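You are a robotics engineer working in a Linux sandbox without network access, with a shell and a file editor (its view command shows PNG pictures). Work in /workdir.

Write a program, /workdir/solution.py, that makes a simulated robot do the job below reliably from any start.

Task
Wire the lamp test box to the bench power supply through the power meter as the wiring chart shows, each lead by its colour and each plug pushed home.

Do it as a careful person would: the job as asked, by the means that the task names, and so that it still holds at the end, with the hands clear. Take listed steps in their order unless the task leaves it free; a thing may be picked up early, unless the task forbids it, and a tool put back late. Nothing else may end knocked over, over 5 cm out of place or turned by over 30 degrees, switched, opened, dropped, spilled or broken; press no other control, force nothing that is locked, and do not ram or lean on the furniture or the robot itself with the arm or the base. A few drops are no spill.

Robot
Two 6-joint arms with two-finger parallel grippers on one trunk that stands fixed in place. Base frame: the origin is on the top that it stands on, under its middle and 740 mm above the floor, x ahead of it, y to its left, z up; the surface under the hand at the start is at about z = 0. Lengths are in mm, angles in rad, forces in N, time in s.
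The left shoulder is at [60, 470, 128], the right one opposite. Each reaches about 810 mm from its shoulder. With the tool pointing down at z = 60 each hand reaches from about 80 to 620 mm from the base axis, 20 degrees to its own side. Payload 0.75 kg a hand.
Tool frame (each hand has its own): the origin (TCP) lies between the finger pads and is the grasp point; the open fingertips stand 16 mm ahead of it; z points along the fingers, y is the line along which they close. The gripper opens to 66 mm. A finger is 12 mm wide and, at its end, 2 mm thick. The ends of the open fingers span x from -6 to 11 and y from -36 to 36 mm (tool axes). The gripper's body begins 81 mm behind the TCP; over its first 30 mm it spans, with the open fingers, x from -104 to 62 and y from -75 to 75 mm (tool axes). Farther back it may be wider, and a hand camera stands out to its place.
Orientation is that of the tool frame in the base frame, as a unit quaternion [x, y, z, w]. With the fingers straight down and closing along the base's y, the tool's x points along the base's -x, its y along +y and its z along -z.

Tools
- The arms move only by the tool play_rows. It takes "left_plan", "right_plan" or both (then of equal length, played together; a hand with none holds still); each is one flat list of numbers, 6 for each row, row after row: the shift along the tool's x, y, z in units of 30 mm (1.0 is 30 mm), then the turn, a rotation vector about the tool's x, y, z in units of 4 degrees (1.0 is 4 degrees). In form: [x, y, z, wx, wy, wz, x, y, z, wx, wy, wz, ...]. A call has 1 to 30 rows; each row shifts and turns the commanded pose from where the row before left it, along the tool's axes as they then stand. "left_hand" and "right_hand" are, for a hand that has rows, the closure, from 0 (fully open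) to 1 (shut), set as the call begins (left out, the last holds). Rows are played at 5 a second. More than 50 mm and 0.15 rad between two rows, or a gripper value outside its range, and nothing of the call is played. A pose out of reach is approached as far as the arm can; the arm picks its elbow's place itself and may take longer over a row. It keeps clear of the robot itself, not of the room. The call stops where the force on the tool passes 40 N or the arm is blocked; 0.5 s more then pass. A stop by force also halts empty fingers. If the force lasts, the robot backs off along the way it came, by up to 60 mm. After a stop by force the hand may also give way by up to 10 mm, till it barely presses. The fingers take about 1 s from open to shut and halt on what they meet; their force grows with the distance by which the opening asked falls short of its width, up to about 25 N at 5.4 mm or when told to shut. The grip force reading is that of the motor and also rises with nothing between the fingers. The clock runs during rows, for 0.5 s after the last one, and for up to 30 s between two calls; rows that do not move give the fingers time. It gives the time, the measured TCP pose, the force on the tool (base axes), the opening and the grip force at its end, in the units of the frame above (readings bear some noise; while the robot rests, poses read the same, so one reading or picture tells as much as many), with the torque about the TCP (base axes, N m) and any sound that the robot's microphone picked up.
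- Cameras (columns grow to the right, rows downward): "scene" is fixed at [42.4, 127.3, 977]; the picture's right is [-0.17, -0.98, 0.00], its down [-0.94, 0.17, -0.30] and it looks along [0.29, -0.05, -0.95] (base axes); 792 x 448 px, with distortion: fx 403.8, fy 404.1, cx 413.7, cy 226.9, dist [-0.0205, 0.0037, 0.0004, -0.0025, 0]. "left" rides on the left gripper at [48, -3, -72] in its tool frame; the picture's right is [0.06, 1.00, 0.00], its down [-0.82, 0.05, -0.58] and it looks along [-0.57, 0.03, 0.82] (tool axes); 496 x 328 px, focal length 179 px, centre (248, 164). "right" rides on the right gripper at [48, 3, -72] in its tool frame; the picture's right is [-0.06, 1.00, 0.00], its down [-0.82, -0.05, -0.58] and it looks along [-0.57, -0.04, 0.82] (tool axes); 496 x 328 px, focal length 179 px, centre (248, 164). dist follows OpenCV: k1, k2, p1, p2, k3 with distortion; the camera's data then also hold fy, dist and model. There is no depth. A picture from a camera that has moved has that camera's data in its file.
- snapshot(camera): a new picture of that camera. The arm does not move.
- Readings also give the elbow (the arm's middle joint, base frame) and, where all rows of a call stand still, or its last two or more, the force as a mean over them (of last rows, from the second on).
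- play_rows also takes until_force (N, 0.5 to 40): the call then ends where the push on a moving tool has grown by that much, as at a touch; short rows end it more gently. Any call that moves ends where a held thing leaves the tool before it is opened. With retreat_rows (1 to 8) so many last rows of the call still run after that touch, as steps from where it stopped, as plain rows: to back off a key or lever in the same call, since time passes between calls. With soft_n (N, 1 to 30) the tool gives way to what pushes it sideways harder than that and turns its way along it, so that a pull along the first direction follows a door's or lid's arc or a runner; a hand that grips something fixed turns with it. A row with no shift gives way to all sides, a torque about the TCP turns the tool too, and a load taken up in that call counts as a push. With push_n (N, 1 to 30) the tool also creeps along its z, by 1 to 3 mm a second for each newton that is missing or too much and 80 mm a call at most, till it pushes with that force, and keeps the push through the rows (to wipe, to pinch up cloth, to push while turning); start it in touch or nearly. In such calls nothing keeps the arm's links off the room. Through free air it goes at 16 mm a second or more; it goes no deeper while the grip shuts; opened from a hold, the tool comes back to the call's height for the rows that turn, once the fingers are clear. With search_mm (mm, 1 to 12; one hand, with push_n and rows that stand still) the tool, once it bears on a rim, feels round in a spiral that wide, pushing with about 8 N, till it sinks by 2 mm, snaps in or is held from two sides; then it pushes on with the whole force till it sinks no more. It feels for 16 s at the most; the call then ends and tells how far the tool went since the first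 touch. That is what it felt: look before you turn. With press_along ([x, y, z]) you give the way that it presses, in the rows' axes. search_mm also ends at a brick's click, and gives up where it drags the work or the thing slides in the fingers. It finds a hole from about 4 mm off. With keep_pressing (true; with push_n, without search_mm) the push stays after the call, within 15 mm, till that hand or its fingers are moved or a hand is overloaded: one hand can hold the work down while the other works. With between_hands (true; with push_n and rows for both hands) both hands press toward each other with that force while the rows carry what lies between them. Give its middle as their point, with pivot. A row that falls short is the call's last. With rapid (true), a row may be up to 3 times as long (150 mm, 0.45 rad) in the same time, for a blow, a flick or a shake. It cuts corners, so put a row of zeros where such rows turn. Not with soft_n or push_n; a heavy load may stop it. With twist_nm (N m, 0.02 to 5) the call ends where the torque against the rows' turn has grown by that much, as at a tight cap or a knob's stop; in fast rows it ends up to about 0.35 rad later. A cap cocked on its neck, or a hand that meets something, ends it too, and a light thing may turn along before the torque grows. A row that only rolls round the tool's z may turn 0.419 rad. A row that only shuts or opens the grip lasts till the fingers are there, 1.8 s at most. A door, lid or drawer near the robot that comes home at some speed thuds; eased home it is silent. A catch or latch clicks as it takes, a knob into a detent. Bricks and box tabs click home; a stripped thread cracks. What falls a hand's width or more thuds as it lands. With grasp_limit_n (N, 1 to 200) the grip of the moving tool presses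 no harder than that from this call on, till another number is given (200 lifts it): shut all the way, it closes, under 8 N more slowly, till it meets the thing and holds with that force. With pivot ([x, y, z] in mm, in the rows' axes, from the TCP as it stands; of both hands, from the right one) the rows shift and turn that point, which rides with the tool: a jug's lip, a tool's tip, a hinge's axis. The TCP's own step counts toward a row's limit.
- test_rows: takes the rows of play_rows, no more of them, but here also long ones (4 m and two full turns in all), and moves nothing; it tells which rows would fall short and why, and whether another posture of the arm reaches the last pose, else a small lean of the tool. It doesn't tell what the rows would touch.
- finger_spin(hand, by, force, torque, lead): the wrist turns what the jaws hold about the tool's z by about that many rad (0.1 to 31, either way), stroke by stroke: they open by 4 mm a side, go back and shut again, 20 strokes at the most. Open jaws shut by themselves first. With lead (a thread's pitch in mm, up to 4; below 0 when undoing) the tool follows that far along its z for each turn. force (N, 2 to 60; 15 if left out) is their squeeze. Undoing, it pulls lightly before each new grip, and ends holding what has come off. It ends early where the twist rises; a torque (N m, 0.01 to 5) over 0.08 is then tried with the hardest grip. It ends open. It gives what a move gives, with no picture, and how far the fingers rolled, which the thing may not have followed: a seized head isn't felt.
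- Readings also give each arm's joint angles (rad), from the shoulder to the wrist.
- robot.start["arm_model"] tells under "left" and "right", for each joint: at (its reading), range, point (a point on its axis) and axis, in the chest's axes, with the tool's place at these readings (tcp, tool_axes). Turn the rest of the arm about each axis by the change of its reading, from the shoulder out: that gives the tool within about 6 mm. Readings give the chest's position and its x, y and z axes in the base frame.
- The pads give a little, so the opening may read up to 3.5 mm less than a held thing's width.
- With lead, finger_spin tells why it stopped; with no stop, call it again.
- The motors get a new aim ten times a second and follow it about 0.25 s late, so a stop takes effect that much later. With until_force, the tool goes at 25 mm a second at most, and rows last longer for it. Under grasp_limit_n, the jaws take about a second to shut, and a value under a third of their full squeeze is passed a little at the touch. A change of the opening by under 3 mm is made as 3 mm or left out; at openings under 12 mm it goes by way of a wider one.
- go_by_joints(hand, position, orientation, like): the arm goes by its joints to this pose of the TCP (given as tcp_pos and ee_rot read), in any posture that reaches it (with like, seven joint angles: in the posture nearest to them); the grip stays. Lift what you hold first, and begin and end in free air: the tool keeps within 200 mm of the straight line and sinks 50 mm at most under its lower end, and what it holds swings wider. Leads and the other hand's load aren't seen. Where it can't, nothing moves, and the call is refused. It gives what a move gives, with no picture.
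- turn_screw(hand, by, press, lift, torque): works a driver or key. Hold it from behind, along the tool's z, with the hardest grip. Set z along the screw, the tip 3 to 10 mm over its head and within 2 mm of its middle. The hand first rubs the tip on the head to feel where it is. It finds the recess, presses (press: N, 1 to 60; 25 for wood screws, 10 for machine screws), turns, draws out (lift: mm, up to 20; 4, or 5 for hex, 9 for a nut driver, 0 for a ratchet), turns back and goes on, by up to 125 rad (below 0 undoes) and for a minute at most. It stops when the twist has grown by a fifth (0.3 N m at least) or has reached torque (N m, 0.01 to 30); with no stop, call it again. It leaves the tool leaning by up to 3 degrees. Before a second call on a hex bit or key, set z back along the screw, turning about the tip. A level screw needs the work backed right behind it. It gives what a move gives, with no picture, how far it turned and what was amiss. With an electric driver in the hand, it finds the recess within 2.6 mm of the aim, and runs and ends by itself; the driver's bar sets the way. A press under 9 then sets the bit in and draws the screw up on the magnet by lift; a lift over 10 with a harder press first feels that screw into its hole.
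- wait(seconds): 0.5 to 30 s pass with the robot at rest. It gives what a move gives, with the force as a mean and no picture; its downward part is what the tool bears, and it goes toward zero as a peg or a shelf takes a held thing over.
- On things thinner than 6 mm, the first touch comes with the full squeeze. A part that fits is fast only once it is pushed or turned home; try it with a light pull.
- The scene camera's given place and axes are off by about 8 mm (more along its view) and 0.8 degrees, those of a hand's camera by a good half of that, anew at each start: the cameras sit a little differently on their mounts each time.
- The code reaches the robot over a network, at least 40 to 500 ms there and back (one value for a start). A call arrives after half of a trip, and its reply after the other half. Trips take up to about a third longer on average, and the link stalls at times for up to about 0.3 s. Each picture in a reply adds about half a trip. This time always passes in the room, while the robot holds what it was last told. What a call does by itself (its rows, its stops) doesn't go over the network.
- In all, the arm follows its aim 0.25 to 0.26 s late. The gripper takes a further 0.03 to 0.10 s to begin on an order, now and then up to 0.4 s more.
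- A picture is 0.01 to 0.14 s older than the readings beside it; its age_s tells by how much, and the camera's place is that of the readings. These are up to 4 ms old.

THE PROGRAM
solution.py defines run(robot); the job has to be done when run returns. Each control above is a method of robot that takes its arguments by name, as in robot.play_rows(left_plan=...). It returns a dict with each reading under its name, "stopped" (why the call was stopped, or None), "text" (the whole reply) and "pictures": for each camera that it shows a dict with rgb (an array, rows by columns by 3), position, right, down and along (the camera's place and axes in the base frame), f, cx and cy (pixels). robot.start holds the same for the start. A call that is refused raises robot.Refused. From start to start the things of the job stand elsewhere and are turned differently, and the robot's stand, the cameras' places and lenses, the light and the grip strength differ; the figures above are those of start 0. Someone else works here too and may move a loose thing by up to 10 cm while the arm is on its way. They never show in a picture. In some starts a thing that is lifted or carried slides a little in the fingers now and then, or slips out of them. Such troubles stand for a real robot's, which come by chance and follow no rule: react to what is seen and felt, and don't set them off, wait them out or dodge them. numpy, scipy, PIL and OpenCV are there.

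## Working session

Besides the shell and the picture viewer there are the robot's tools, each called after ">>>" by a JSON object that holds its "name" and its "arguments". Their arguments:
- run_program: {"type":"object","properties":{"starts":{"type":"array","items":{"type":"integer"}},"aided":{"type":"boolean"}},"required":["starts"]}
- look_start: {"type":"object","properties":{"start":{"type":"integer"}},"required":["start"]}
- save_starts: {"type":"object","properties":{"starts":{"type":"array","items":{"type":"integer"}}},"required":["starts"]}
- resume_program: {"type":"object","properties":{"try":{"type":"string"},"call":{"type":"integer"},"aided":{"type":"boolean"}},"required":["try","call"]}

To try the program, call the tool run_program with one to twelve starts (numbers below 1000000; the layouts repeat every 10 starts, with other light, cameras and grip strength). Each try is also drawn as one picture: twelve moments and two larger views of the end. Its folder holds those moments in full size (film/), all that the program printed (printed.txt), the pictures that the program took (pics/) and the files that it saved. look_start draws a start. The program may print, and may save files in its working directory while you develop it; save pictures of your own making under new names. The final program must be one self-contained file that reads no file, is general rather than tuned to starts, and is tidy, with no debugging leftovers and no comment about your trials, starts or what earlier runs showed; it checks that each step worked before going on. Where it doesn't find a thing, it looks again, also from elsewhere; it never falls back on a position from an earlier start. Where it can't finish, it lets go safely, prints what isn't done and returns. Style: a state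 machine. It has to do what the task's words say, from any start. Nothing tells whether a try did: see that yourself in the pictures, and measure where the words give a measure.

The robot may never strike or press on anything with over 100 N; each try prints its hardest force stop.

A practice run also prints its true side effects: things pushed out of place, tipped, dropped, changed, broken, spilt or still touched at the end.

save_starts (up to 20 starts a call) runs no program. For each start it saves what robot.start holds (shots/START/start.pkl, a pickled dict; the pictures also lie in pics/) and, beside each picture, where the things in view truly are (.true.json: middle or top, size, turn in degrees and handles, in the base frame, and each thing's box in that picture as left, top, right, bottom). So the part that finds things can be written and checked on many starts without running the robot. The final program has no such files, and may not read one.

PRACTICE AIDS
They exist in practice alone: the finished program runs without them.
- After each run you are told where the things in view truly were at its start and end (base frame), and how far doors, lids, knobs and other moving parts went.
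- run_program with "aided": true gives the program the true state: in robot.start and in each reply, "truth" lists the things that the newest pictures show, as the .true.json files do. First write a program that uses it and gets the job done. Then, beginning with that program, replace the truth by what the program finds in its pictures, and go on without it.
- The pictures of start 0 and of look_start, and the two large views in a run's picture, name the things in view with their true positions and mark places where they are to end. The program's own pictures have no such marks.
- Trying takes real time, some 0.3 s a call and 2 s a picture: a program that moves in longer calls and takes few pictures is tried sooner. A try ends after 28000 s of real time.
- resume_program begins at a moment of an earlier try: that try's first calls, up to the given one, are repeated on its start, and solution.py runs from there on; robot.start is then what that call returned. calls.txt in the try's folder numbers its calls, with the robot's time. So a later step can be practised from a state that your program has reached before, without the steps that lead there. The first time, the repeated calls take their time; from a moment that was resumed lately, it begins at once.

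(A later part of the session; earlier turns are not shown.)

```bash
cd /workdir && wc -l src/*.py && cat src/a_head.py src/b_vision.py
```

```text
  123 src/a_head.py
  366 src/b_vision.py
  145 src/c_arm.py
  193 src/d_scene.py
  171 src/e_robot.py
  585 src/f_job.py
   66 src/z_dev.py
 1649 total
"""Wire the lamp test box to the bench supply through the power meter, as the chart shows.

Lengths are in mm, angles in rad, forces in N. Everything is found with the two hand cameras.
"""
import itertools
from dataclasses import dataclass, field, replace

import cv2
import numpy as np
from scipy.optimize import least_squares
from scipy.spatial.transform import Rotation

UP = np.array([0.0, 0.0, 1.0])
DEG = np.pi / 180
COLOURS = ('red', 'black', 'yellow', 'blue')

# A banana plug, as pieces of cones (from, radius, to, radius) along its axis. The origin is the
# middle of its body, and the pin points toward plus.
PLUG_RADIUS = 6.0
PLUG_FRONT, PLUG_TIP, PLUG_TAIL = 12.5, 29.5, -24.5
PLUG_SHELL = ((-12.5, 5.85, PLUG_FRONT, 5.85), (PLUG_TAIL, 2.4, -12.5, 4.55), (-29.0, 1.85, PLUG_TAIL, 1.85))
PLUG_PIN = (PLUG_FRONT, 1.9, PLUG_TIP - 0.5, 1.5)
BRASS = 0.42  # how yellow a pin looks, next to yellow plastic

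# The boxes: width, depth, height, and the sockets as (offset to the left, colour of the collar).
SOCKET_HEIGHT, COLLAR_RADIUS = 36.0, 9.0
BOX_SIZE = {'supply': (130, 150, 132), 'meter': (180, 150, 102), 'lamp': (120, 150, 95)}
BOX_SOCKETS = {'supply': ((20, 'red'), (-20, 'black')),
               'meter': ((64, 'red'), (26, 'black'), (-26, 'red'), (-64, 'black')),
               'lamp': ((20, 'red'), (-20, 'black'))}

# The chart: its terminals' places from left to right, and the light that each ink takes from the paper.
CHART_DOTS = (-159, -125, -52, -20, 24, 56, 125, 159)
CHART_INKS = {'red': (0.1, 0.7, 0.7), 'black': (0.7, 0.7, 0.7), 'yellow': (0.03, 0.15, 0.65), 'blue': (0.7, 0.55, 0.25)}

# Outline of one finger as its camera sees it (tool axes, y from the pad's face).
FINGER_OUTLINE = np.array([[18.8, 28.4, -42.5], [7.4, 1.5, 16.0], [7.4, 0.3, 16.0],
                           [-2.4, 0.3, 16.0], [-27.2, 7.0, -53.5]])
PAD_MIDDLE = np.array([2.5, 0.0, 11.0])  # where the pads bear on a plug
FINGERTIP = np.array([7.4, 0.0, 16.0])  # the corner of the fingers that meets the bench first
GRIP_TILT = 24 * DEG  # the pin then shows between the fingers, and the hand clears the boxes
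GRIP_BACK = 6.0  # the tool point's place behind the middle of a plug's body


# ---------------------------------------------------------------------------------- geometry

def unit(vector):
    return vector / np.linalg.norm(vector)


def level(heading):
    """The horizontal unit vector of a heading."""
    return np.array([np.cos(heading), np.sin(heading), 0.0])


def heading_of(vector):
    return np.arctan2(vector[1], vector[0])


def wrap(angle):
    return (angle + np.pi) % (2 * np.pi) - np.pi


def turn(rotation_vector):
    return cv2.Rodrigues(np.asarray(rotation_vector, float))[0]


def turn_between(axes_from, axes_to):
    """The rotation vector, in the first axes, that carries them into the second."""
    return Rotation.from_matrix(axes_from.T @ axes_to).as_rotvec()


def rot_y(angle):
    c, s = np.cos(angle), np.sin(angle)
    return np.array([[c, 0, s], [0, 1, 0], [-s, 0, c]])


def rot_z(angle):
    c, s = np.cos(angle), np.sin(angle)
    return np.array([[c, -s, 0], [s, c, 0], [0, 0, 1]])


def tool_axes(heading, tilt, lean=0.0):
    """Fingers down, tilted toward the heading and rolled about it (plus: the wrist to the right)."""
    return rot_z(heading) @ turn([lean, 0, 0]) @ rot_y(np.pi - tilt)


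@dataclass
class Box:
    """A box on the bench: the middle of its front face's foot, the way plugs go in, and the colour
    of the plug that is home in each of its sockets."""
    name: str
    foot: np.ndarray
    heading: float
    filled: dict = field(default_factory=dict)

    def point(self, inward, left, height):
        return self.foot + rot_z(self.heading) @ [inward, left, height]

    def socket(self, index):
        return self.point(0, BOX_SOCKETS[self.name][index][0], SOCKET_HEIGHT)

    def plug(self, index):
        """A plug that is home in a socket."""
        return Plug(self.filled.get(index), self.socket(index) - PLUG_FRONT * level(self.heading), level(self.heading))


@dataclass
class Plug:
    """A plug: the middle of its body, the way its pin points, and how well it matched."""
    colour: str
    middle: np.ndarray
    axis: np.ndarray
    match: float = 0.0

    @property
    def tip(self):
        return self.middle + PLUG_TIP * self.axis

    def balls(self):
        """The plug and the stiff first stretch of its cable as balls (x, y, z, radius)."""
        along = np.arange(8, -65, -8)
        return np.column_stack([self.middle + np.outer(along, self.axis), np.where(along > -20, PLUG_RADIUS, 3.5)])

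# ------------------------------------------------------------------------------------ vision

def sample(image, pixels):
    """Bilinear samples of a float image; NaN outside it."""
    flat = np.nan_to_num(pixels.reshape(-1, 2), nan=-9).clip(-9, 9999).astype(np.float32)
    padded = np.pad(flat, ((0, 1024 - len(flat) % 1024), (0, 0))).reshape(-1, 1024, 2)
    values = cv2.remap(image, padded, None, cv2.INTER_LINEAR, borderValue=(np.nan,) * 4)
    return values.reshape(-1, *image.shape[2:])[:len(flat)].reshape(pixels.shape[:-1] + image.shape[2:])


def outside_distance(points, pixels):
    """How far pixels lie outside the convex hull of some picture points (below 0: inside)."""
    hull = cv2.convexHull(points.astype(np.float32), returnPoints=False).ravel()
    corners = points[hull]
    edges = np.roll(corners, -1, 0) - corners
    normals = edges[:, ::-1] * [1, -1] / (np.linalg.norm(edges, axis=1, keepdims=True) + 1e-9)
    return (pixels @ normals.T - (corners * normals).sum(1)).max(1)


def coverage(distance, blur):
    return 0.5 - 0.5 * np.tanh(distance / blur)


def pixels_near(points, margin, shape):
    """The whole pixels within a margin of the hull of some picture points."""
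    low = np.clip(points.min(0) - margin, 0, shape[1::-1]).astype(int)
    high = np.clip(points.max(0) + margin + 1, 0, shape[1::-1]).astype(int)
    grid = np.stack(np.meshgrid(np.arange(low[0], high[0]), np.arange(low[1], high[1])), -1).reshape(-1, 2)
    return grid[outside_distance(points, grid) < margin]


class View:
    """A hand camera's picture, with the camera's place and the share of each colour per pixel."""

    def __init__(self, picture, arm, joints, opening):
        self.arm, self.joints, self.opening = arm, joints, opening
        self.rgb = picture['rgb'].astype(np.float32)
        self.focal = picture['f']
        self.centre = np.array([picture['cx'], picture['cy']]) - 0.5
        self.place()
        self.paint()

    def place(self):
        """Take the camera's place from the arm's present calibration."""
        self.position, self.axes = self.arm.camera(self.joints)

    def project(self, points):
        local = (points - self.position) @ self.axes
        return self.centre + self.focal * local[..., :2] / np.maximum(local[..., 2:], 1.0)

    def rays(self, pixels):
        flat = (pixels - self.centre) / self.focal
        return np.concatenate([flat, np.ones_like(flat[..., :1])], -1) @ self.axes.T

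    def on_level(self, pixels, height):
        rays = self.rays(pixels)
        return self.position + rays * (self.position[2] - height) / np.maximum(-rays[..., 2:], 1e-3)

    def scale_at(self, point):
        """Pixels per mm at a point."""
        return self.focal / max((point - self.position) @ self.axes[:, 2], 1.0)

    def finger_outlines(self, mount):
        outlines = []
        for side in (-1, 1):
            local = ((FINGER_OUTLINE + [0, self.opening / 2, 0]) * [1, side, 1] - mount) @ self.arm.mount_axes
            outlines.append(self.centre + self.focal * local[:, :2] / local[:, 2:])
        return outlines

    def paint(self):
        hidden = np.zeros(self.rgb.shape[:2], np.uint8)
        for side, outline in zip((-1, 1), self.finger_outlines(self.arm.mount)):
            shoulder = 0.62 * outline[0] + 0.38 * outline[1]
            foot = 2 * outline[4] - outline[3]
            shape = [shoulder, *outline[1:], foot, foot + [900 * side, 0], shoulder + [900 * side, 0]]
            cv2.fillPoly(hidden, [np.rint(shape).astype(np.int32)], 1)
        margin = 3 if self.arm.mount_known else 21
        self.free = cv2.dilate(hidden, np.ones((margin, margin), np.uint8)) == 0
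        shades = self.rgb[self.free]
        plain = shades[(shades.min(1) > 0.7 * shades.max(1)) & (shades.max(1) < 250)]
        plain = plain[plain.sum(1) >= np.median(plain.sum(1))]
        self.white = np.median(plain, 0)
        self.balanced = self.rgb / self.white
        red, green, blue = cv2.split(self.balanced)
        self.light = np.maximum(np.maximum(red, green), blue)
        top = self.light + 0.04
        shares = {'red': ((red - green) / top - 0.25 * (green - blue).clip(0) * 2 / top - 0.04) / 0.62,
                  'yellow': ((np.minimum(red, green) - blue) / top - 0.04) / 0.58,
                  'blue': ((blue - red) / top - 0.04) / 0.62}
        ground = cv2.GaussianBlur(np.where(self.free, self.light, np.float32(0.7)), (0, 0), 1)
        ground = cv2.morphologyEx(ground, cv2.MORPH_CLOSE, np.ones((37, 37)))
        grey = 1 - np.clip(2.5 * (self.light - self.balanced.min(2)) / top - 0.5, 0, 1)
        shares['black'] = grey * (0.66 - self.light / (ground + 0.02)) / 0.32
        self.share = {name: np.where(self.free, share.clip(0, 1), np.nan).astype(np.float32)
                      for name, share in shares.items()}

    def at(self, image, points):
        return sample(image, self.project(points))


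def fit_mount(views):
    """Where the camera sits on the hand, from the outline of the open fingers."""
    light = np.max([view.light for view in views], 0)
    ground = np.maximum(cv2.dilate(cv2.GaussianBlur(light, (0, 0), 1), np.ones((9, 9))), 0.6)
    dark = np.clip((ground - light) / (ground - 0.17), 0, 1)
    view = views[0]
    mount = view.arm.mount
    tips = np.vstack([outline[1:4] for outline in view.finger_outlines(mount)])
    region = pixels_near(tips, 60, light.shape)

    def distance(place, pixels):
        return np.min([outside_distance(outline, pixels) for outline in view.finger_outlines(place)], 0)

    for blur, band in ((8.0, 18), (3.0, 7), (1.2, 3)):
        pixels = region[np.abs(distance(mount, region)) < band]
        seen = (cv2.GaussianBlur(dark, (0, 0), 0.75 * blur) if blur > 2 else dark)[pixels[:, 1], pixels[:, 0]]
        fit = least_squares(lambda place: coverage(distance(place, pixels), blur) - seen, mount,
                            loss='soft_l1', f_scale=0.2, diff_step=1e-3, max_nfev=20)
        mount = fit.x
    return mount, float(np.mean(np.abs(fit.fun)))


def cone_points(plug, cone):
    """The two rims of a piece of a plug."""
    across = unit(np.cross(plug.axis, UP + [0.01, 0.02, 0]))
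    angles = np.linspace(0, 2 * np.pi, 16, endpoint=False)[:, None]
    circle = np.cos(angles) * across + np.sin(angles) * np.cross(plug.axis, across)
    return plug.middle + np.vstack([cone[0] * plug.axis + cone[1] * circle, cone[2] * plug.axis + cone[3] * circle])


def plug_silhouette(view, plug, pixels, blur):
    """How much of each pixel the plug's shell covers, and how much its bare pin."""
    shell = np.min([outside_distance(view.project(cone_points(plug, cone)), pixels) for cone in PLUG_SHELL], 0)
    pin = outside_distance(view.project(cone_points(plug, PLUG_PIN)), pixels)
    shell = coverage(shell, blur)
    return shell, coverage(pin, blur) * (1 - shell)


def covered_by(view, plug, margin=2.5):
    """A function that tells which pixels a plug covers."""
    outlines = [view.project(cone_points(plug, part)) for part in (*PLUG_SHELL, PLUG_PIN)]
    return lambda pixels: np.min([outside_distance(outline, pixels) for outline in outlines], 0) < margin


def fit_plug(view, plug_at, spread, hidden=None):
    """Lay a plug's silhouette over the picture. plug_at makes a plug from some numbers, each expected
    within its spread of 0. hidden tells the pixels where the plug's colour says nothing."""
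    numbers = np.zeros(len(spread))
    for blur in (2.0, 1.0):
        plug = plug_at(numbers)
        scale = view.scale_at(plug.middle)
        outline = view.project(cone_points(plug, (-27, 5.0, PLUG_TIP + 3, 5.0)))
        pixels = pixels_near(outline, 3 * scale + 2, view.light.shape)
        pixels = pixels[view.free[pixels[:, 1], pixels[:, 0]]]
        if len(pixels) < 60:
            return plug, numbers
        shares = {name: view.share[name][pixels[:, 1], pixels[:, 0]] for name in COLOURS}
        own, brass = shares[plug.colour], shares['yellow']
        others = [name for name in COLOURS if name not in (plug.colour, 'black')]
        weight = 1 - np.max([shares[name] for name in others], 0)
        if hidden:
            weight = weight * ~hidden(pixels)

        def misfit(values):
            shell, pin = plug_silhouette(view, plug_at(values), pixels, blur)
            if plug.colour == 'yellow':
                errors = [(shell + BRASS * pin - own) * weight]
            else:
                errors = [(shell - own) * weight * (1 - pin), BRASS * pin - np.minimum(brass, BRASS)]
            return np.concatenate(errors + [values / spread])

        numbers = solve(misfit, numbers, np.full(len(spread), 0.05), 8, robust=0.35)
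    plug = plug_at(numbers)
    shell, pin = plug_silhouette(view, plug, pixels, 1.0)
    own = np.maximum(own - pin, 0)
    overlap = (np.minimum(shell, own) * weight).sum() / ((np.maximum(shell, own) * weight).sum() + 1e-6)
    pin_seen = (pin * np.minimum(brass / BRASS, 1)).sum() / (pin.sum() + 2)
    plug.match = overlap + 0.2 * pin_seen
    return plug, numbers


def solve(errors_of, start, steps, rounds, robust=1e9):
    """Damped Gauss-Newton; errors beyond the robust size count less."""
    def cost(errors):
        return np.log1p((errors / robust) ** 2).sum()

    values, damping = np.array(start, float), 1e-3
    errors = errors_of(values)
    for _ in range(rounds):
        slopes = np.array([(errors_of(values + shift) - errors) / step for step, shift in zip(steps, np.diag(steps))])
        weighted = slopes / (1 + (errors / robust) ** 2)
        normal = weighted @ slopes.T
        for _ in range(5):
            change = -np.linalg.solve(normal + np.diag(damping * np.diag(normal) + 1e-9), weighted @ errors)
            trial = errors_of(values + change)
            if cost(trial) <= cost(errors):
                values, errors, damping = values + change, trial, damping / 4
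                break
            damping = 8 * damping + 0.05
        if np.all(np.abs(change) < steps):
            break
    return values


def fit_lying_plug(view, guess):
    def plug_at(values):
        return Plug(guess.colour, guess.middle + [values[0], values[1], 0], rot_z(values[2] * DEG) @ guess.axis)

    return fit_plug(view, plug_at, np.array([15.0, 15.0, 40.0]))[0]


def find_plugs(view, colour, on_bench):
    """The plugs of one colour that lie on the bench, the best match first."""
    xs, ys = np.arange(90, 470, 1.5), np.arange(-400, 560, 1.5)
    ground = np.stack(np.broadcast_arrays(xs[:, None], ys, PLUG_RADIUS), -1)
    near = np.linalg.norm(ground - view.position, axis=-1) < min(420, 2.6 * view.position[2])
    share = np.nan_to_num(view.at(view.share[colour], ground)) * (near & on_bench(ground))
    thick = cv2.GaussianBlur(share.astype(np.float32), (0, 0), 2.4)
    count, labels, stats, _ = cv2.connectedComponentsWithStats((thick > 0.56).astype(np.uint8))
    plugs = []
    for label in range(1, count):
        if not 12 < stats[label, cv2.CC_STAT_AREA] < 900:
            continue
        for guess in plug_guesses(view, colour, ground[labels == label]):
            plugs.append(fit_lying_plug(view, guess))
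    kept = []
    for plug in sorted(plugs, key=lambda plug: -plug.match - 0.3 * cable_behind(view, plug)):
        if all(np.linalg.norm(plug.middle - other.middle) > 11 and
               abs((plug.middle - other.middle) @ np.cross(UP, other.axis)) + 0.2 * np.linalg.norm(plug.middle - other.middle) > 8
               for other in kept):
            kept.append(plug)
    return [plug for plug in kept if plug.match > 0.72 and cable_behind(view, plug) > 0 and
            np.isfinite(view.at(view.share[colour], plug.middle + np.outer([-26, 0, 24], plug.axis))).all()]


def cable_behind(view, plug):
    """From -1 to 1, how much more a cable leaves the plug's tail than its tip."""
    found = []
    for start, way in ((PLUG_TAIL, -1), (PLUG_TIP - 4, 1)):
        fans = np.array([way * rot_z(bend * DEG) @ plug.axis for bend in range(-40, 41, 4)])
        spots = plug.middle + start * plug.axis - 2 * UP + fans[:, None] * np.arange(9, 28, 3)[:, None]
        shares = view.at(view.share[plug.colour], spots)
        found.append(np.where(np.isnan(shares), 0.3, shares).mean(1).max())
    return found[0] - found[1]


def plug_guesses(view, colour, spots):
    """Ways in which a plug could lie on a thick patch of its colour, each both ways round."""
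    inside = [(s, t) for s in (-10, -5, 0, 5, 10) for t in (-4, 0, 4)]
    outside = [(s, t) for s in (-10, -5, 0, 5, 10) for t in (-10, 10)] + [(s, t) for s in (-20, 20) for t in (-6, 6)]
    pattern = np.array(inside + outside, float)
    signs = np.r_[np.full(len(inside), 1 / len(inside)), np.full(len(outside), -0.6 / len(outside))]
    headings = np.arange(0, np.pi, 7.5 * DEG)
    offsets = np.array([np.outer(pattern[:, 0], level(h)) + np.outer(pattern[:, 1], level(h + np.pi / 2)) for h in headings])
    scores = np.nan_to_num(view.at(view.share[colour], spots[:, None, None] + offsets)) @ signs
    guesses = []
    while len(guesses) < 4 and scores.max() > 0.45:
        spot, heading = np.unravel_index(scores.argmax(), scores.shape)
        axis = level(headings[heading])
        guesses += [Plug(colour, spots[spot], axis), Plug(colour, spots[spot], -axis)]
        away = spots - spots[spot]
        scores[(np.abs(away @ axis) < 22) & (np.abs(away @ np.cross(UP, axis)) < 10)] = 0
    return guesses


def collar_score(view, centres, heading, colour, upper_half=False):
    """From 0 to 1, how plainly a collar of this colour stands at each centre; NaN where unseen."""
    angles = np.linspace(0, np.pi, 8) if upper_half else np.linspace(0, 2 * np.pi, 12, endpoint=False)
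    circle = np.outer(np.cos(angles), level(heading + np.pi / 2)) + np.outer(np.sin(angles), UP)
    image = view.share['red'] if colour == 'red' else np.where(view.free, view.light, np.nan).astype(np.float32)
    inner, outer = (view.at(image, centres[..., None, :] + radius * circle) for radius in (7.2, 12.0))
    contrast = (inner - outer) / 0.6 if colour == 'red' else (1 - inner / (outer + 0.01)) / 0.35
    seen = np.isfinite(contrast).mean(-1)
    return np.where(seen > 0.6, np.nan_to_num(contrast).clip(-0.5, 1).mean(-1) / (seen + 1e-6), np.nan)


def face_kind(view, box):
    """Which box a front face belongs to, by its colour."""
    spots = np.array([box.point(0, offset + side, height) for offset, _ in BOX_SOCKETS[box.name]
                      for side in (-16, 16) for height in (26, 36, 44)])
    pixels = view.project(spots)
    shades = sample(view.balanced, pixels)[np.isfinite(sample(view.share['red'], pixels))]
    if len(shades) < 4:
        return None
    red, green, blue = np.median(shades, 0)
    if green > 1.35 * red:
        return 'lamp'
    return 'meter' if red > 1.05 * blue and green > 0.33 else 'supply' if green < 0.6 else None


def find_boxes(view, filled=()):
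    """The boxes whose sockets show in a picture. filled lists the sockets that hold a plug."""
    step = 2.0
    xs, ys = np.arange(280, 530, step), np.arange(-340, 520, step)
    grid = np.stack(np.broadcast_arrays(xs[:, None], ys, SOCKET_HEIGHT), -1)
    wanted = (np.linalg.norm(grid - view.position, axis=-1) < 380) & np.isfinite(view.at(view.share['red'], grid))
    maps = {}
    for colour in ('red', 'black'):
        for half in {False, bool(filled)}:
            scores = np.full(wanted.shape, np.nan, np.float32)
            scores[wanted] = np.fmax(*[collar_score(view, grid[wanted], h * DEG, colour, half) for h in (-15, 15)])
            maps[colour, half] = np.where(np.isnan(scores), np.nan, cv2.dilate(np.nan_to_num(scores), np.ones((3, 3))))
    boxes = []
    for name, sockets in BOX_SOCKETS.items():
        trials = []
        for heading in np.arange(-45, 46, 3) * DEG:
            layers = []
            for index, (offset, colour) in enumerate(sockets):
                shift = np.rint(-offset * level(heading + np.pi / 2)[:2] / step).astype(int)
                layers.append(np.roll(maps[colour, (name, index) in filled], shift, (0, 1)))
            seen = np.isfinite(layers).sum(0)
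            total = np.nansum(layers, 0) / np.maximum(seen, 1) + 0.03 * seen
            total[(seen < min(3, len(sockets))) | (np.fmin.reduce(layers) < 0.55)] = 0
            for _ in range(3):
                i, j = np.unravel_index(total.argmax(), total.shape)
                if total[i, j] > 0.72:
                    trials.append((total[i, j] - 0.02 * abs(heading), Box(name, grid[i, j] * [1, 1, 0], heading)))
                total[:, max(j - 12, 0):j + 13] = 0
        trials.sort(key=lambda trial: -trial[0])
        boxes += [box for box in [next((box for _, box in trials if face_kind(view, box) == name), None)] if box]
    return boxes


def fit_collar(view, guess, heading, hidden=None):
    """The middle of a socket from its collar's outer edge, and the edge's contrast over the misfit.
    hidden tells, for some pixels, which of them something else covers."""
    inward, left = level(heading), level(heading + np.pi / 2)
    sight = unit(guess - view.position)
    across = unit(np.cross(sight, UP))
    frame = np.array([across, np.cross(across, sight), sight])
    scale = view.scale_at(guess)
    angles = np.linspace(0, 2 * np.pi, 16, endpoint=False)
    circle = np.outer(np.cos(angles), left) + np.outer(np.sin(angles), UP)

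    def radii(values, rays):
        centre = guess + values @ frame
        hits = view.position + rays * ((centre - view.position) @ inward / (rays @ inward))[:, None]
        return np.linalg.norm(hits - centre, axis=1)

    values, quality = np.zeros(3), 0.0
    for blur in (1.6, 1.0):
        pixels = pixels_near(view.project(guess + values @ frame + 13.5 * circle), 1, view.light.shape)
        radius = radii(values, view.rays(pixels))
        usable = (radius > 5.5) & (radius < 13.5) & view.free[pixels[:, 1], pixels[:, 0]]
        if hidden:
            usable &= ~hidden(pixels)
        if usable.sum() < 0.3 * len(pixels) or usable.sum() < 25:
            return guess, 0.0
        pixels = pixels[usable]
        rays, shades = view.rays(pixels), view.balanced[pixels[:, 1], pixels[:, 0]] ** 1.5
        slope = (pixels - pixels.mean(0)) / (10 * scale)

        def misfit(trial):
            nonlocal quality
            inside = coverage((radii(trial, rays) - COLLAR_RADIUS) * scale, blur)[:, None]
            terms = np.hstack([inside, 1 - inside, (1 - inside) * slope])
            colours = np.linalg.lstsq(terms, shades, rcond=None)[0]
            errors = (terms @ colours - shades) / (np.linalg.norm(colours[0] - colours[1]) + 0.01)
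            quality = 1 / np.sqrt(3 * np.mean(errors ** 2))
            return np.r_[errors.ravel(), trial[2] / 60]

        values = solve(misfit, values, np.array([0.02, 0.02, 0.1]), 10, robust=0.25)
    misfit(values)
    return guess + values @ frame, quality
```

```bash
cd /workdir && cat src/c_arm.py src/d_scene.py
```

```text
# -------------------------------------------------------------------------------------- arms

UPPER_ARM, ELBOW_BEND, FOREARM, WRIST_TO_TCP = np.hypot(300, 60), np.arctan2(60, 300), 300.0, 199.8
JOINT_LOW = np.array([-3.0, -1.75, 0.52, -2.9, 0.25, -2.95])
JOINT_HIGH = np.array([3.0, 1.17, 2.75, 2.9, 2.12, 2.95])
STIFFNESS = np.array([72.0, 260.0, 250.0, 60.0, 160.0, 40.0])  # of the joints' servos, N m / rad
STICTION = np.array([3.0, 7.0, 7.0, 1.5, 1.5, 3.0]) / 1000  # how far a joint stops short of its aim


def stance(position, heading, tilt, lean=0.0):
    """A pose of the tool: its place, and the three angles of tool_axes."""
    return np.r_[position, heading, tilt, lean]


def raised(pose, height):
    return pose + [0, 0, height, 0, 0, 0]


def hand_balls(opening):
    """The hand as balls (x, y, z, radius) in tool axes; the first six are its fingertips."""
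    half = opening / 2
    balls = [(x, side * (half + 1), 14, 2) for x in (-1, 2.5, 6) for side in (-1, 1)]
    for side in (-1, 1):
        for z, thick, width in ((2, 4, 8), (-12, 7, 12), (-27, 10, 17), (-44, 13, 23), (-64, 13, 25)):
            balls += [(1 + x * max(width - thick, 0), side * (half + thick + 1), z, thick + 1) for x in (-1, 1)]
    balls += [(x, y, -94, 16) for x in (-24, 14) for y in (-63, -38, -13, 13, 38, 63)]
    balls += [(48, 0, -80, 17), (-52, 0, -122, 26), (-10, 0, -130, 38), (0, 0, -170, 46), (0, 0, -210, 48)]
    balls += [(-84, y, z, 22) for y in (-11, 11) for z in (-100, -120)]
    return np.array(balls, float)


def block_distance(points, box, low, high):
    local = (points - box.foot) @ rot_z(box.heading)
    beyond = np.maximum(np.array(low) - local, local - np.array(high))
    return np.linalg.norm(beyond.clip(0), axis=-1) + beyond.max(-1).clip(None, 0)


def box_distance(points, box):
    width, depth, height = BOX_SIZE[box.name]
    distance = block_distance(points, box, (0, -width / 2, -50), (depth, width / 2, height))
    if box.name == 'supply':
        knobs = block_distance(points, box, (-13, -55, 63), (0, -31, 117))
        distance = np.minimum(distance, knobs)
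    return distance


def ball_gap(first, second):
    return (np.linalg.norm(first[:, None, :3] - second[:, :3], axis=-1) - first[:, None, 3] - second[:, 3]).min()


class Arm:
    """One arm. Joint angles are as the motors read them; poses are where the tool truly is."""

    def __init__(self, name, reading):
        self.name = name
        self.side = 1 if name == 'left' else -1
        self.shoulder = np.array([60.0, 470.0 * self.side, 128.0])
        self.offsets = np.zeros(6)
        self.read(reading)
        picture = reading['pictures'][name]
        axes = Rotation.from_quat(reading[name + '_ee_rot']).as_matrix()
        given = axes.T @ np.column_stack([picture['right'], picture['down'], picture['along']])
        self.mount = axes.T @ (np.array(picture['position']) - reading[name + '_tcp_pos'])
        self.mount_axes = Rotation.from_matrix(given).as_matrix()
        self.mount_known = False
        self.mount_turn = np.zeros(3)
        self.aim = self.joints.copy()
        self.lag, self.way = np.zeros(6), np.zeros(6)
        self.closure = 0.0

    def read(self, reading):
        self.joints = np.delete(np.array(reading[self.name + '_joint angles'], float), 2)
        self.opening = float(reading[self.name + '_width'])
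        self.force = np.array(reading.get(self.name + '_mean force', reading[self.name + '_force']), float)

    def chain(self, angles):
        """The tool's place and axes, the elbow, the wrist, and the joints' axes."""
        way = -self.side
        waist = rot_z(way * angles[0])
        elbow = self.shoulder + UPPER_ARM * waist @ rot_y(angles[1] + ELBOW_BEND) @ UP
        forearm = waist @ rot_y(angles[1] + angles[2])
        wrist = elbow + FOREARM * forearm[:, 2]
        rolled = forearm @ rot_z(way * angles[3])
        axes = rolled @ rot_y(angles[4]) @ rot_z(way * angles[5])
        pivots = np.array([way * UP, waist[:, 1], waist[:, 1], way * forearm[:, 2], rolled[:, 1], way * axes[:, 2]])
        return wrist + WRIST_TO_TCP * axes[:, 2], axes, elbow, wrist, pivots

    def tool(self, joints=None):
        return self.chain((self.joints if joints is None else joints) + self.offsets)[:2]

    def pose(self):
        position, axes = self.tool()
        best = Rotation.from_matrix(axes @ rot_y(np.pi).T).as_euler('ZXY')
        return stance(position, best[0], -best[2], best[1])

    def camera(self, joints):
        position, axes = self.tool(joints)
        return position + axes @ self.mount, axes @ self.mount_axes @ turn(self.mount_turn)

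    def joints_for(self, pose):
        """The joint angles of a pose; None if it is out of reach."""
        way, axes = -self.side, tool_axes(*pose[3:])
        wrist = pose[:3] - WRIST_TO_TCP * axes[:, 2] - self.shoulder
        cosine = (wrist @ wrist - UPPER_ARM ** 2 - FOREARM ** 2) / (2 * UPPER_ARM * FOREARM)
        if abs(cosine) >= 1:
            return None
        bend, azimuth = np.arccos(cosine), heading_of(wrist)
        upper = np.arctan2(np.hypot(*wrist[:2]), wrist[2]) - np.arctan2(FOREARM * np.sin(bend), UPPER_ARM + FOREARM * cosine)
        hand = (rot_z(azimuth) @ rot_y(upper + bend)).T @ axes
        return np.array([way * azimuth, upper - ELBOW_BEND, bend + ELBOW_BEND, way * np.arctan2(hand[1, 2], hand[0, 2]),
                         np.arccos(hand[2, 2]), way * np.arctan2(hand[2, 1], -hand[2, 0])]) - self.offsets

    def room(self, pose):
        """How far a pose keeps from the joints' limits (below 0: out of reach)."""
        joints = self.joints_for(pose)
        return -1.0 if joints is None else min((joints - JOINT_LOW).min(), (JOINT_HIGH - joints).min())

    def bracing(self, joints, force, point):
        """How far the aims must lead the joints for the soft servos to put a force on a point."""
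        _, _, elbow, wrist, pivots = self.chain(joints + self.offsets)
        origins = np.array([self.shoulder, self.shoulder, elbow, wrist, wrist, wrist])
        return np.cross(pivots, point - origins) @ force / 1000 / STIFFNESS

    def balls(self, joints, opening):
        """The hand and the forearm as balls (x, y, z, radius)."""
        position, axes, elbow, wrist, _ = self.chain(joints + self.offsets)
        hand = hand_balls(opening)
        hand[:, :3] = position + hand[:, :3] @ axes.T
        forearm = np.linspace(wrist, elbow, 7)[1:]
        return np.vstack([hand, np.column_stack([forearm, np.full(6, 42.0)])])

    def line(self, start, end, step):
        """Joint angles along a straight move, short enough for one row each; None if out of reach."""
        start, end = start.copy(), end.copy()
        for pose in (start, end):
            outward = heading_of(pose[:3] - WRIST_TO_TCP * tool_axes(*pose[3:])[:, 2] - self.shoulder)
            pose[3] = outward + wrap(pose[3] - outward)
        change = end - start
        count = int(np.ceil(max(np.linalg.norm(change[:3]) / step, np.linalg.norm(change[3:]) / min(0.11, step / 200), 1)))
        path = [self.joints_for(start + change * k / count) for k in range(count + 1)]
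        if any(joints is None for joints in path) or np.abs(np.diff(path, axis=0)).max() > 0.5:
            return None
        inside = (np.array(path[1:]) > JOINT_LOW - 0.05) & (np.array(path[1:]) < JOINT_HIGH + 0.05)
        return path[1:] if inside[len(inside) // 4:].all() else None

# ------------------------------------------------------------------- putting pictures together

def socket_sightings(view, box):
    """(view, box name, socket, pixel) for each socket of a box that shows well."""
    sightings = []
    for index, (_, colour) in enumerate(BOX_SOCKETS[box.name]):
        filled, centre = index in box.filled, box.socket(index)
        if view.scale_at(centre) > 0.5:
            hidden = covered_by(view, box.plug(index), 1.0) if filled else None
            centre, quality = fit_collar(view, centre, box.heading, hidden)
            if quality > (2.5 if filled else 3.0) and collar_score(view, centre, box.heading, colour, filled) > 0.5:
                sightings.append((view, box.name, index, view.project(centre)))
    return sightings


def fit_box(view, guess):
    """The box laid over its sockets in a picture, or None if too few of them show near the guess."""
    box = guess
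    for _ in range(2):
        sightings = socket_sightings(view, box)
        if len(sightings) <= len(BOX_SOCKETS[box.name]) / 2:
            return None

        def box_at(values):
            return replace(guess, foot=guess.foot + [values[0], values[1], 0], heading=guess.heading + values[2] * DEG)

        def misfit(values):
            errors = [view.project(box_at(values).socket(index)) - pixel for _, _, index, pixel in sightings]
            return np.concatenate(errors + [values / [40, 40, 15]])

        values = solve(misfit, np.zeros(3), np.full(3, 0.02), 8)
        box = box_at(values)
    log('fit_box', box.name, len(sightings), values.round(1), np.abs(misfit(values)).max().round(1))  #D
    return box if np.abs(misfit(values)).max() < 2.5 else None


def calibrate(arms, boxes, sockets, marks):
    """Fit the joints' offsets, the cameras' tilt and the boxes' places to all sightings.
    marks holds, for each plug seen more than once, its (view, pixel) pairs."""
    names = list(boxes)
    views = {sighting[0] for sighting in sockets} | {view for mark in marks for view, _ in mark}
    spread = np.tile([0.8, 0.9, 0.9, 2.2, 1.7, 1.7, 0.4, 0.4, 0.4], len(arms))
    start = [np.r_[arm.offsets, arm.mount_turn] / DEG for arm in arms]
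    start += [np.r_[boxes[name].foot[:2], boxes[name].heading / DEG] for name in names]

    def misfit(values):
        for arm, part in zip(arms, values[:len(spread)].reshape(-1, 9) * DEG):
            arm.offsets, arm.mount_turn = part[:6], part[6:]
        for name, (x, y, heading) in zip(names, values[len(spread):].reshape(-1, 3)):
            boxes[name] = Box(name, np.array([x, y, 0.0]), heading * DEG)
        for view in views:
            view.place()
        errors = [view.project(boxes[name].socket(index)) - pixel for view, name, index, pixel in sockets]
        for mark in marks:
            spots = [view.on_level(pixel, PLUG_RADIUS) for view, pixel in mark]
            spot = np.average(spots, 0, [view.scale_at(spot) ** 2 for (view, _), spot in zip(mark, spots)])
            errors += [0.7 * (view.project(spot) - pixel) for view, pixel in mark]
        return np.concatenate(errors + [0.7 * values[:len(spread)] / spread])

    values = np.concatenate(start)
    for robust in (6.0, 1.5):
        values = solve(misfit, values, np.full(len(values), 0.01), 8, robust)
    return float(np.median(np.abs(misfit(values))))


def group_plugs(found):
    """Sort (view, plug) pairs into groups that show the same plug, the nearest view first."""
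    groups = []
    for view, plug in sorted(found, key=lambda pair: -pair[0].scale_at(pair[1].middle) * pair[1].match ** 2):
        for group in groups:
            first = group[0][1]
            if first.colour == plug.colour and np.linalg.norm(first.middle - plug.middle) < 13:
                group.append((view, plug))
                break
        else:
            groups.append([(view, plug)])
    return groups


def chart_colours(view, meter):
    """The colour of the wire at each terminal of the chart behind the meter; None if it is not plain."""
    lefts, heights = np.arange(300, -301, -1.0), np.arange(330, 190, -1.0)[:, None]
    sheet = np.stack(np.broadcast_arrays(meter.foot[0] + 176 + heights / 3, meter.foot[1] + lefts, heights), -1)
    shown = np.isfinite(view.at(view.share['red'], sheet))
    if shown.mean() < 0.3:
        return None
    flat = np.nan_to_num(view.at(view.balanced, sheet)) * shown[..., None]
    flat = flat / np.percentile(flat[shown], 85, axis=0).astype(np.float32)
    radius = np.hypot(*np.mgrid[-10:11, -10:11])
    disc, ring = radius < 4, np.abs(radius - 8.5) < 1
    spots = cv2.filter2D(flat.min(2), -1, ring / ring.sum() - disc / disc.sum())
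    spots *= cv2.erode(shown.astype(np.uint8), np.ones((15, 15)))
    best, dots = 0.2, None
    for scale in np.arange(0.88, 1.13, 0.01):
        for slope in np.arange(-0.06, 0.061, 0.015):
            shifts = np.rint(np.outer(CHART_DOTS, [slope, scale])).astype(int)
            layers = np.array([np.roll(spots, -shift, (0, 1)) for shift in shifts])
            scores = (layers.min(0) + layers.mean(0) / 4)[12:-12, 180:-180]
            if scores.max() > best:
                best, dots = scores.max(), shifts + np.unravel_index(scores.argmax(), scores.shape) + (12, 180)
    if dots is None:
        return None
    inks = 1 - cv2.GaussianBlur(flat, (0, 0), 1.5)[dots[:, 0], dots[:, 1]]
    order = [max(CHART_INKS, key=lambda colour: unit(np.array(CHART_INKS[colour])) @ ink) for ink in inks]
    log('chart', round(best, 2), dots[0], *order)  #D
    return order if all(order.count(colour) == 2 for colour in COLOURS) else None


def cable_share(view, plug, along, across, colours):
    """The share of some spots around a lying plug that show a lead of these colours."""
    spots = plug.middle + np.array(along)[:, None, None] * plug.axis + np.outer(across, np.cross(UP, plug.axis))
    return float((np.nan_to_num([view.at(view.share[colour], spots) for colour in colours]).max(0) > 0.6).mean())


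def pin_covered(view, plug):
    """Whether another lead lies or hangs where the pin would hook it on the way up."""
    others = [colour for colour in COLOURS if colour != plug.colour]
    return cable_share(view, plug, range(8, 56), (-9, -7, 7, 9), others) > 0.03


def clutter(view, plug):
    """How much of other cables lies across a plug or where the fingers must go."""
    others = [colour for colour in COLOURS if colour != plug.colour]
    beside = cable_share(view, plug, range(-15, 8), (-14, -12, -10, 10, 12, 14), COLOURS)
    return beside + cable_share(view, plug, range(-15, 8), (-3, 0, 3), others) + 0.08 * pin_covered(view, plug)


@dataclass
class Grip:
    """A plug in the fingers: its middle in tool axes, and the tilt and swing that make it level."""
    colour: str
    middle: np.ndarray
    tilt: float
    swing: float = 0.0

    @classmethod
    def usual(cls, colour):
        return cls(colour, np.array([GRIP_BACK, 0, -11.5]) @ tool_axes(0, GRIP_TILT), GRIP_TILT)

    def plug(self, position, axes):
        axis = tool_axes(0, self.tilt).T @ level(self.swing)
        return Plug(self.colour, position + axes @ self.middle, axes @ axis)

    def stance_for(self, tip, heading, lean):
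        """The tool's pose that lays the plug level along a heading, its tip on a point."""
        angles = heading - self.swing * np.cos(lean), self.tilt + self.swing * np.sin(lean), lean
        return stance(tip - self.plug(np.zeros(3), tool_axes(*angles)).tip, *angles)


def fit_grip(view, grip, spread, hidden=None):
    """How the plug lies in the fingers now, from the outline of its nose and pin, and that outline's
    contrast over the misfit. It may have slid (along, across, up), pitched between the pads or swung."""
    tool = view.arm.tool(view.joints)
    frame = tool_axes(0, grip.tilt)
    pivot = grip.middle + (PAD_MIDDLE - grip.middle) @ frame[0] * frame[0]

    def grip_at(values):
        tilt = grip.tilt + values[3] * DEG
        middle = pivot + (frame @ (grip.middle - pivot) + values[:3]) @ tool_axes(0, tilt)
        return Grip(grip.colour, middle, tilt, grip.swing + values[4] * DEG)

    def window(trials):
        outline = np.vstack([view.project(cone_points(grip_at(values).plug(*tool), cone))
                             for values in trials for cone in ((9, 5.85, PLUG_FRONT, 5.85), PLUG_PIN)])
        pixels = pixels_near(outline, 4, view.light.shape)
        pixels = pixels[cv2.erode(view.free.astype(np.uint8), np.ones((3, 3)))[pixels[:, 1], pixels[:, 0]] > 0]
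        return pixels[~hidden(pixels)] if hidden else pixels

    def misfit(values):
        nonlocal quality
        shell, pin = plug_silhouette(view, grip_at(values).plug(*tool), pixels, 0.9)
        slope, rest = (pixels - pixels.mean(0)) / 10, 1 - shell - pin
        terms = np.column_stack([shell, rest, pin, shell[:, None] * slope, rest[:, None] * slope])
        shades = np.sqrt(view.balanced[pixels[:, 1], pixels[:, 0]])
        colours = np.linalg.solve(terms.T @ terms + np.diag([0.01] * 3 + [2.0] * 4), terms.T @ shades)
        errors = terms @ colours - shades
        quality = np.linalg.norm(colours[0] - colours[1]) / np.sqrt(3 * np.mean(errors ** 2))
        return np.r_[errors.ravel() / 0.2, values / spread]

    quality = 0.0
    trials = [np.array([0, 0, 0, pitch, 0]) for pitch in np.linspace(-2.5, 2.5, 21) * spread[3]]
    pixels = window(trials[::5])
    if len(pixels) < 60:
        return grip, 0.0
    values = min(trials, key=lambda values: np.sum(misfit(values) ** 2))
    for _ in range(2):
        pixels = window([values])
        if len(pixels) < 60:
            return grip, 0.0
        values = solve(misfit, values, np.full(5, 0.02), 8, robust=1.5)
    misfit(values)
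    return grip_at(values), quality
```

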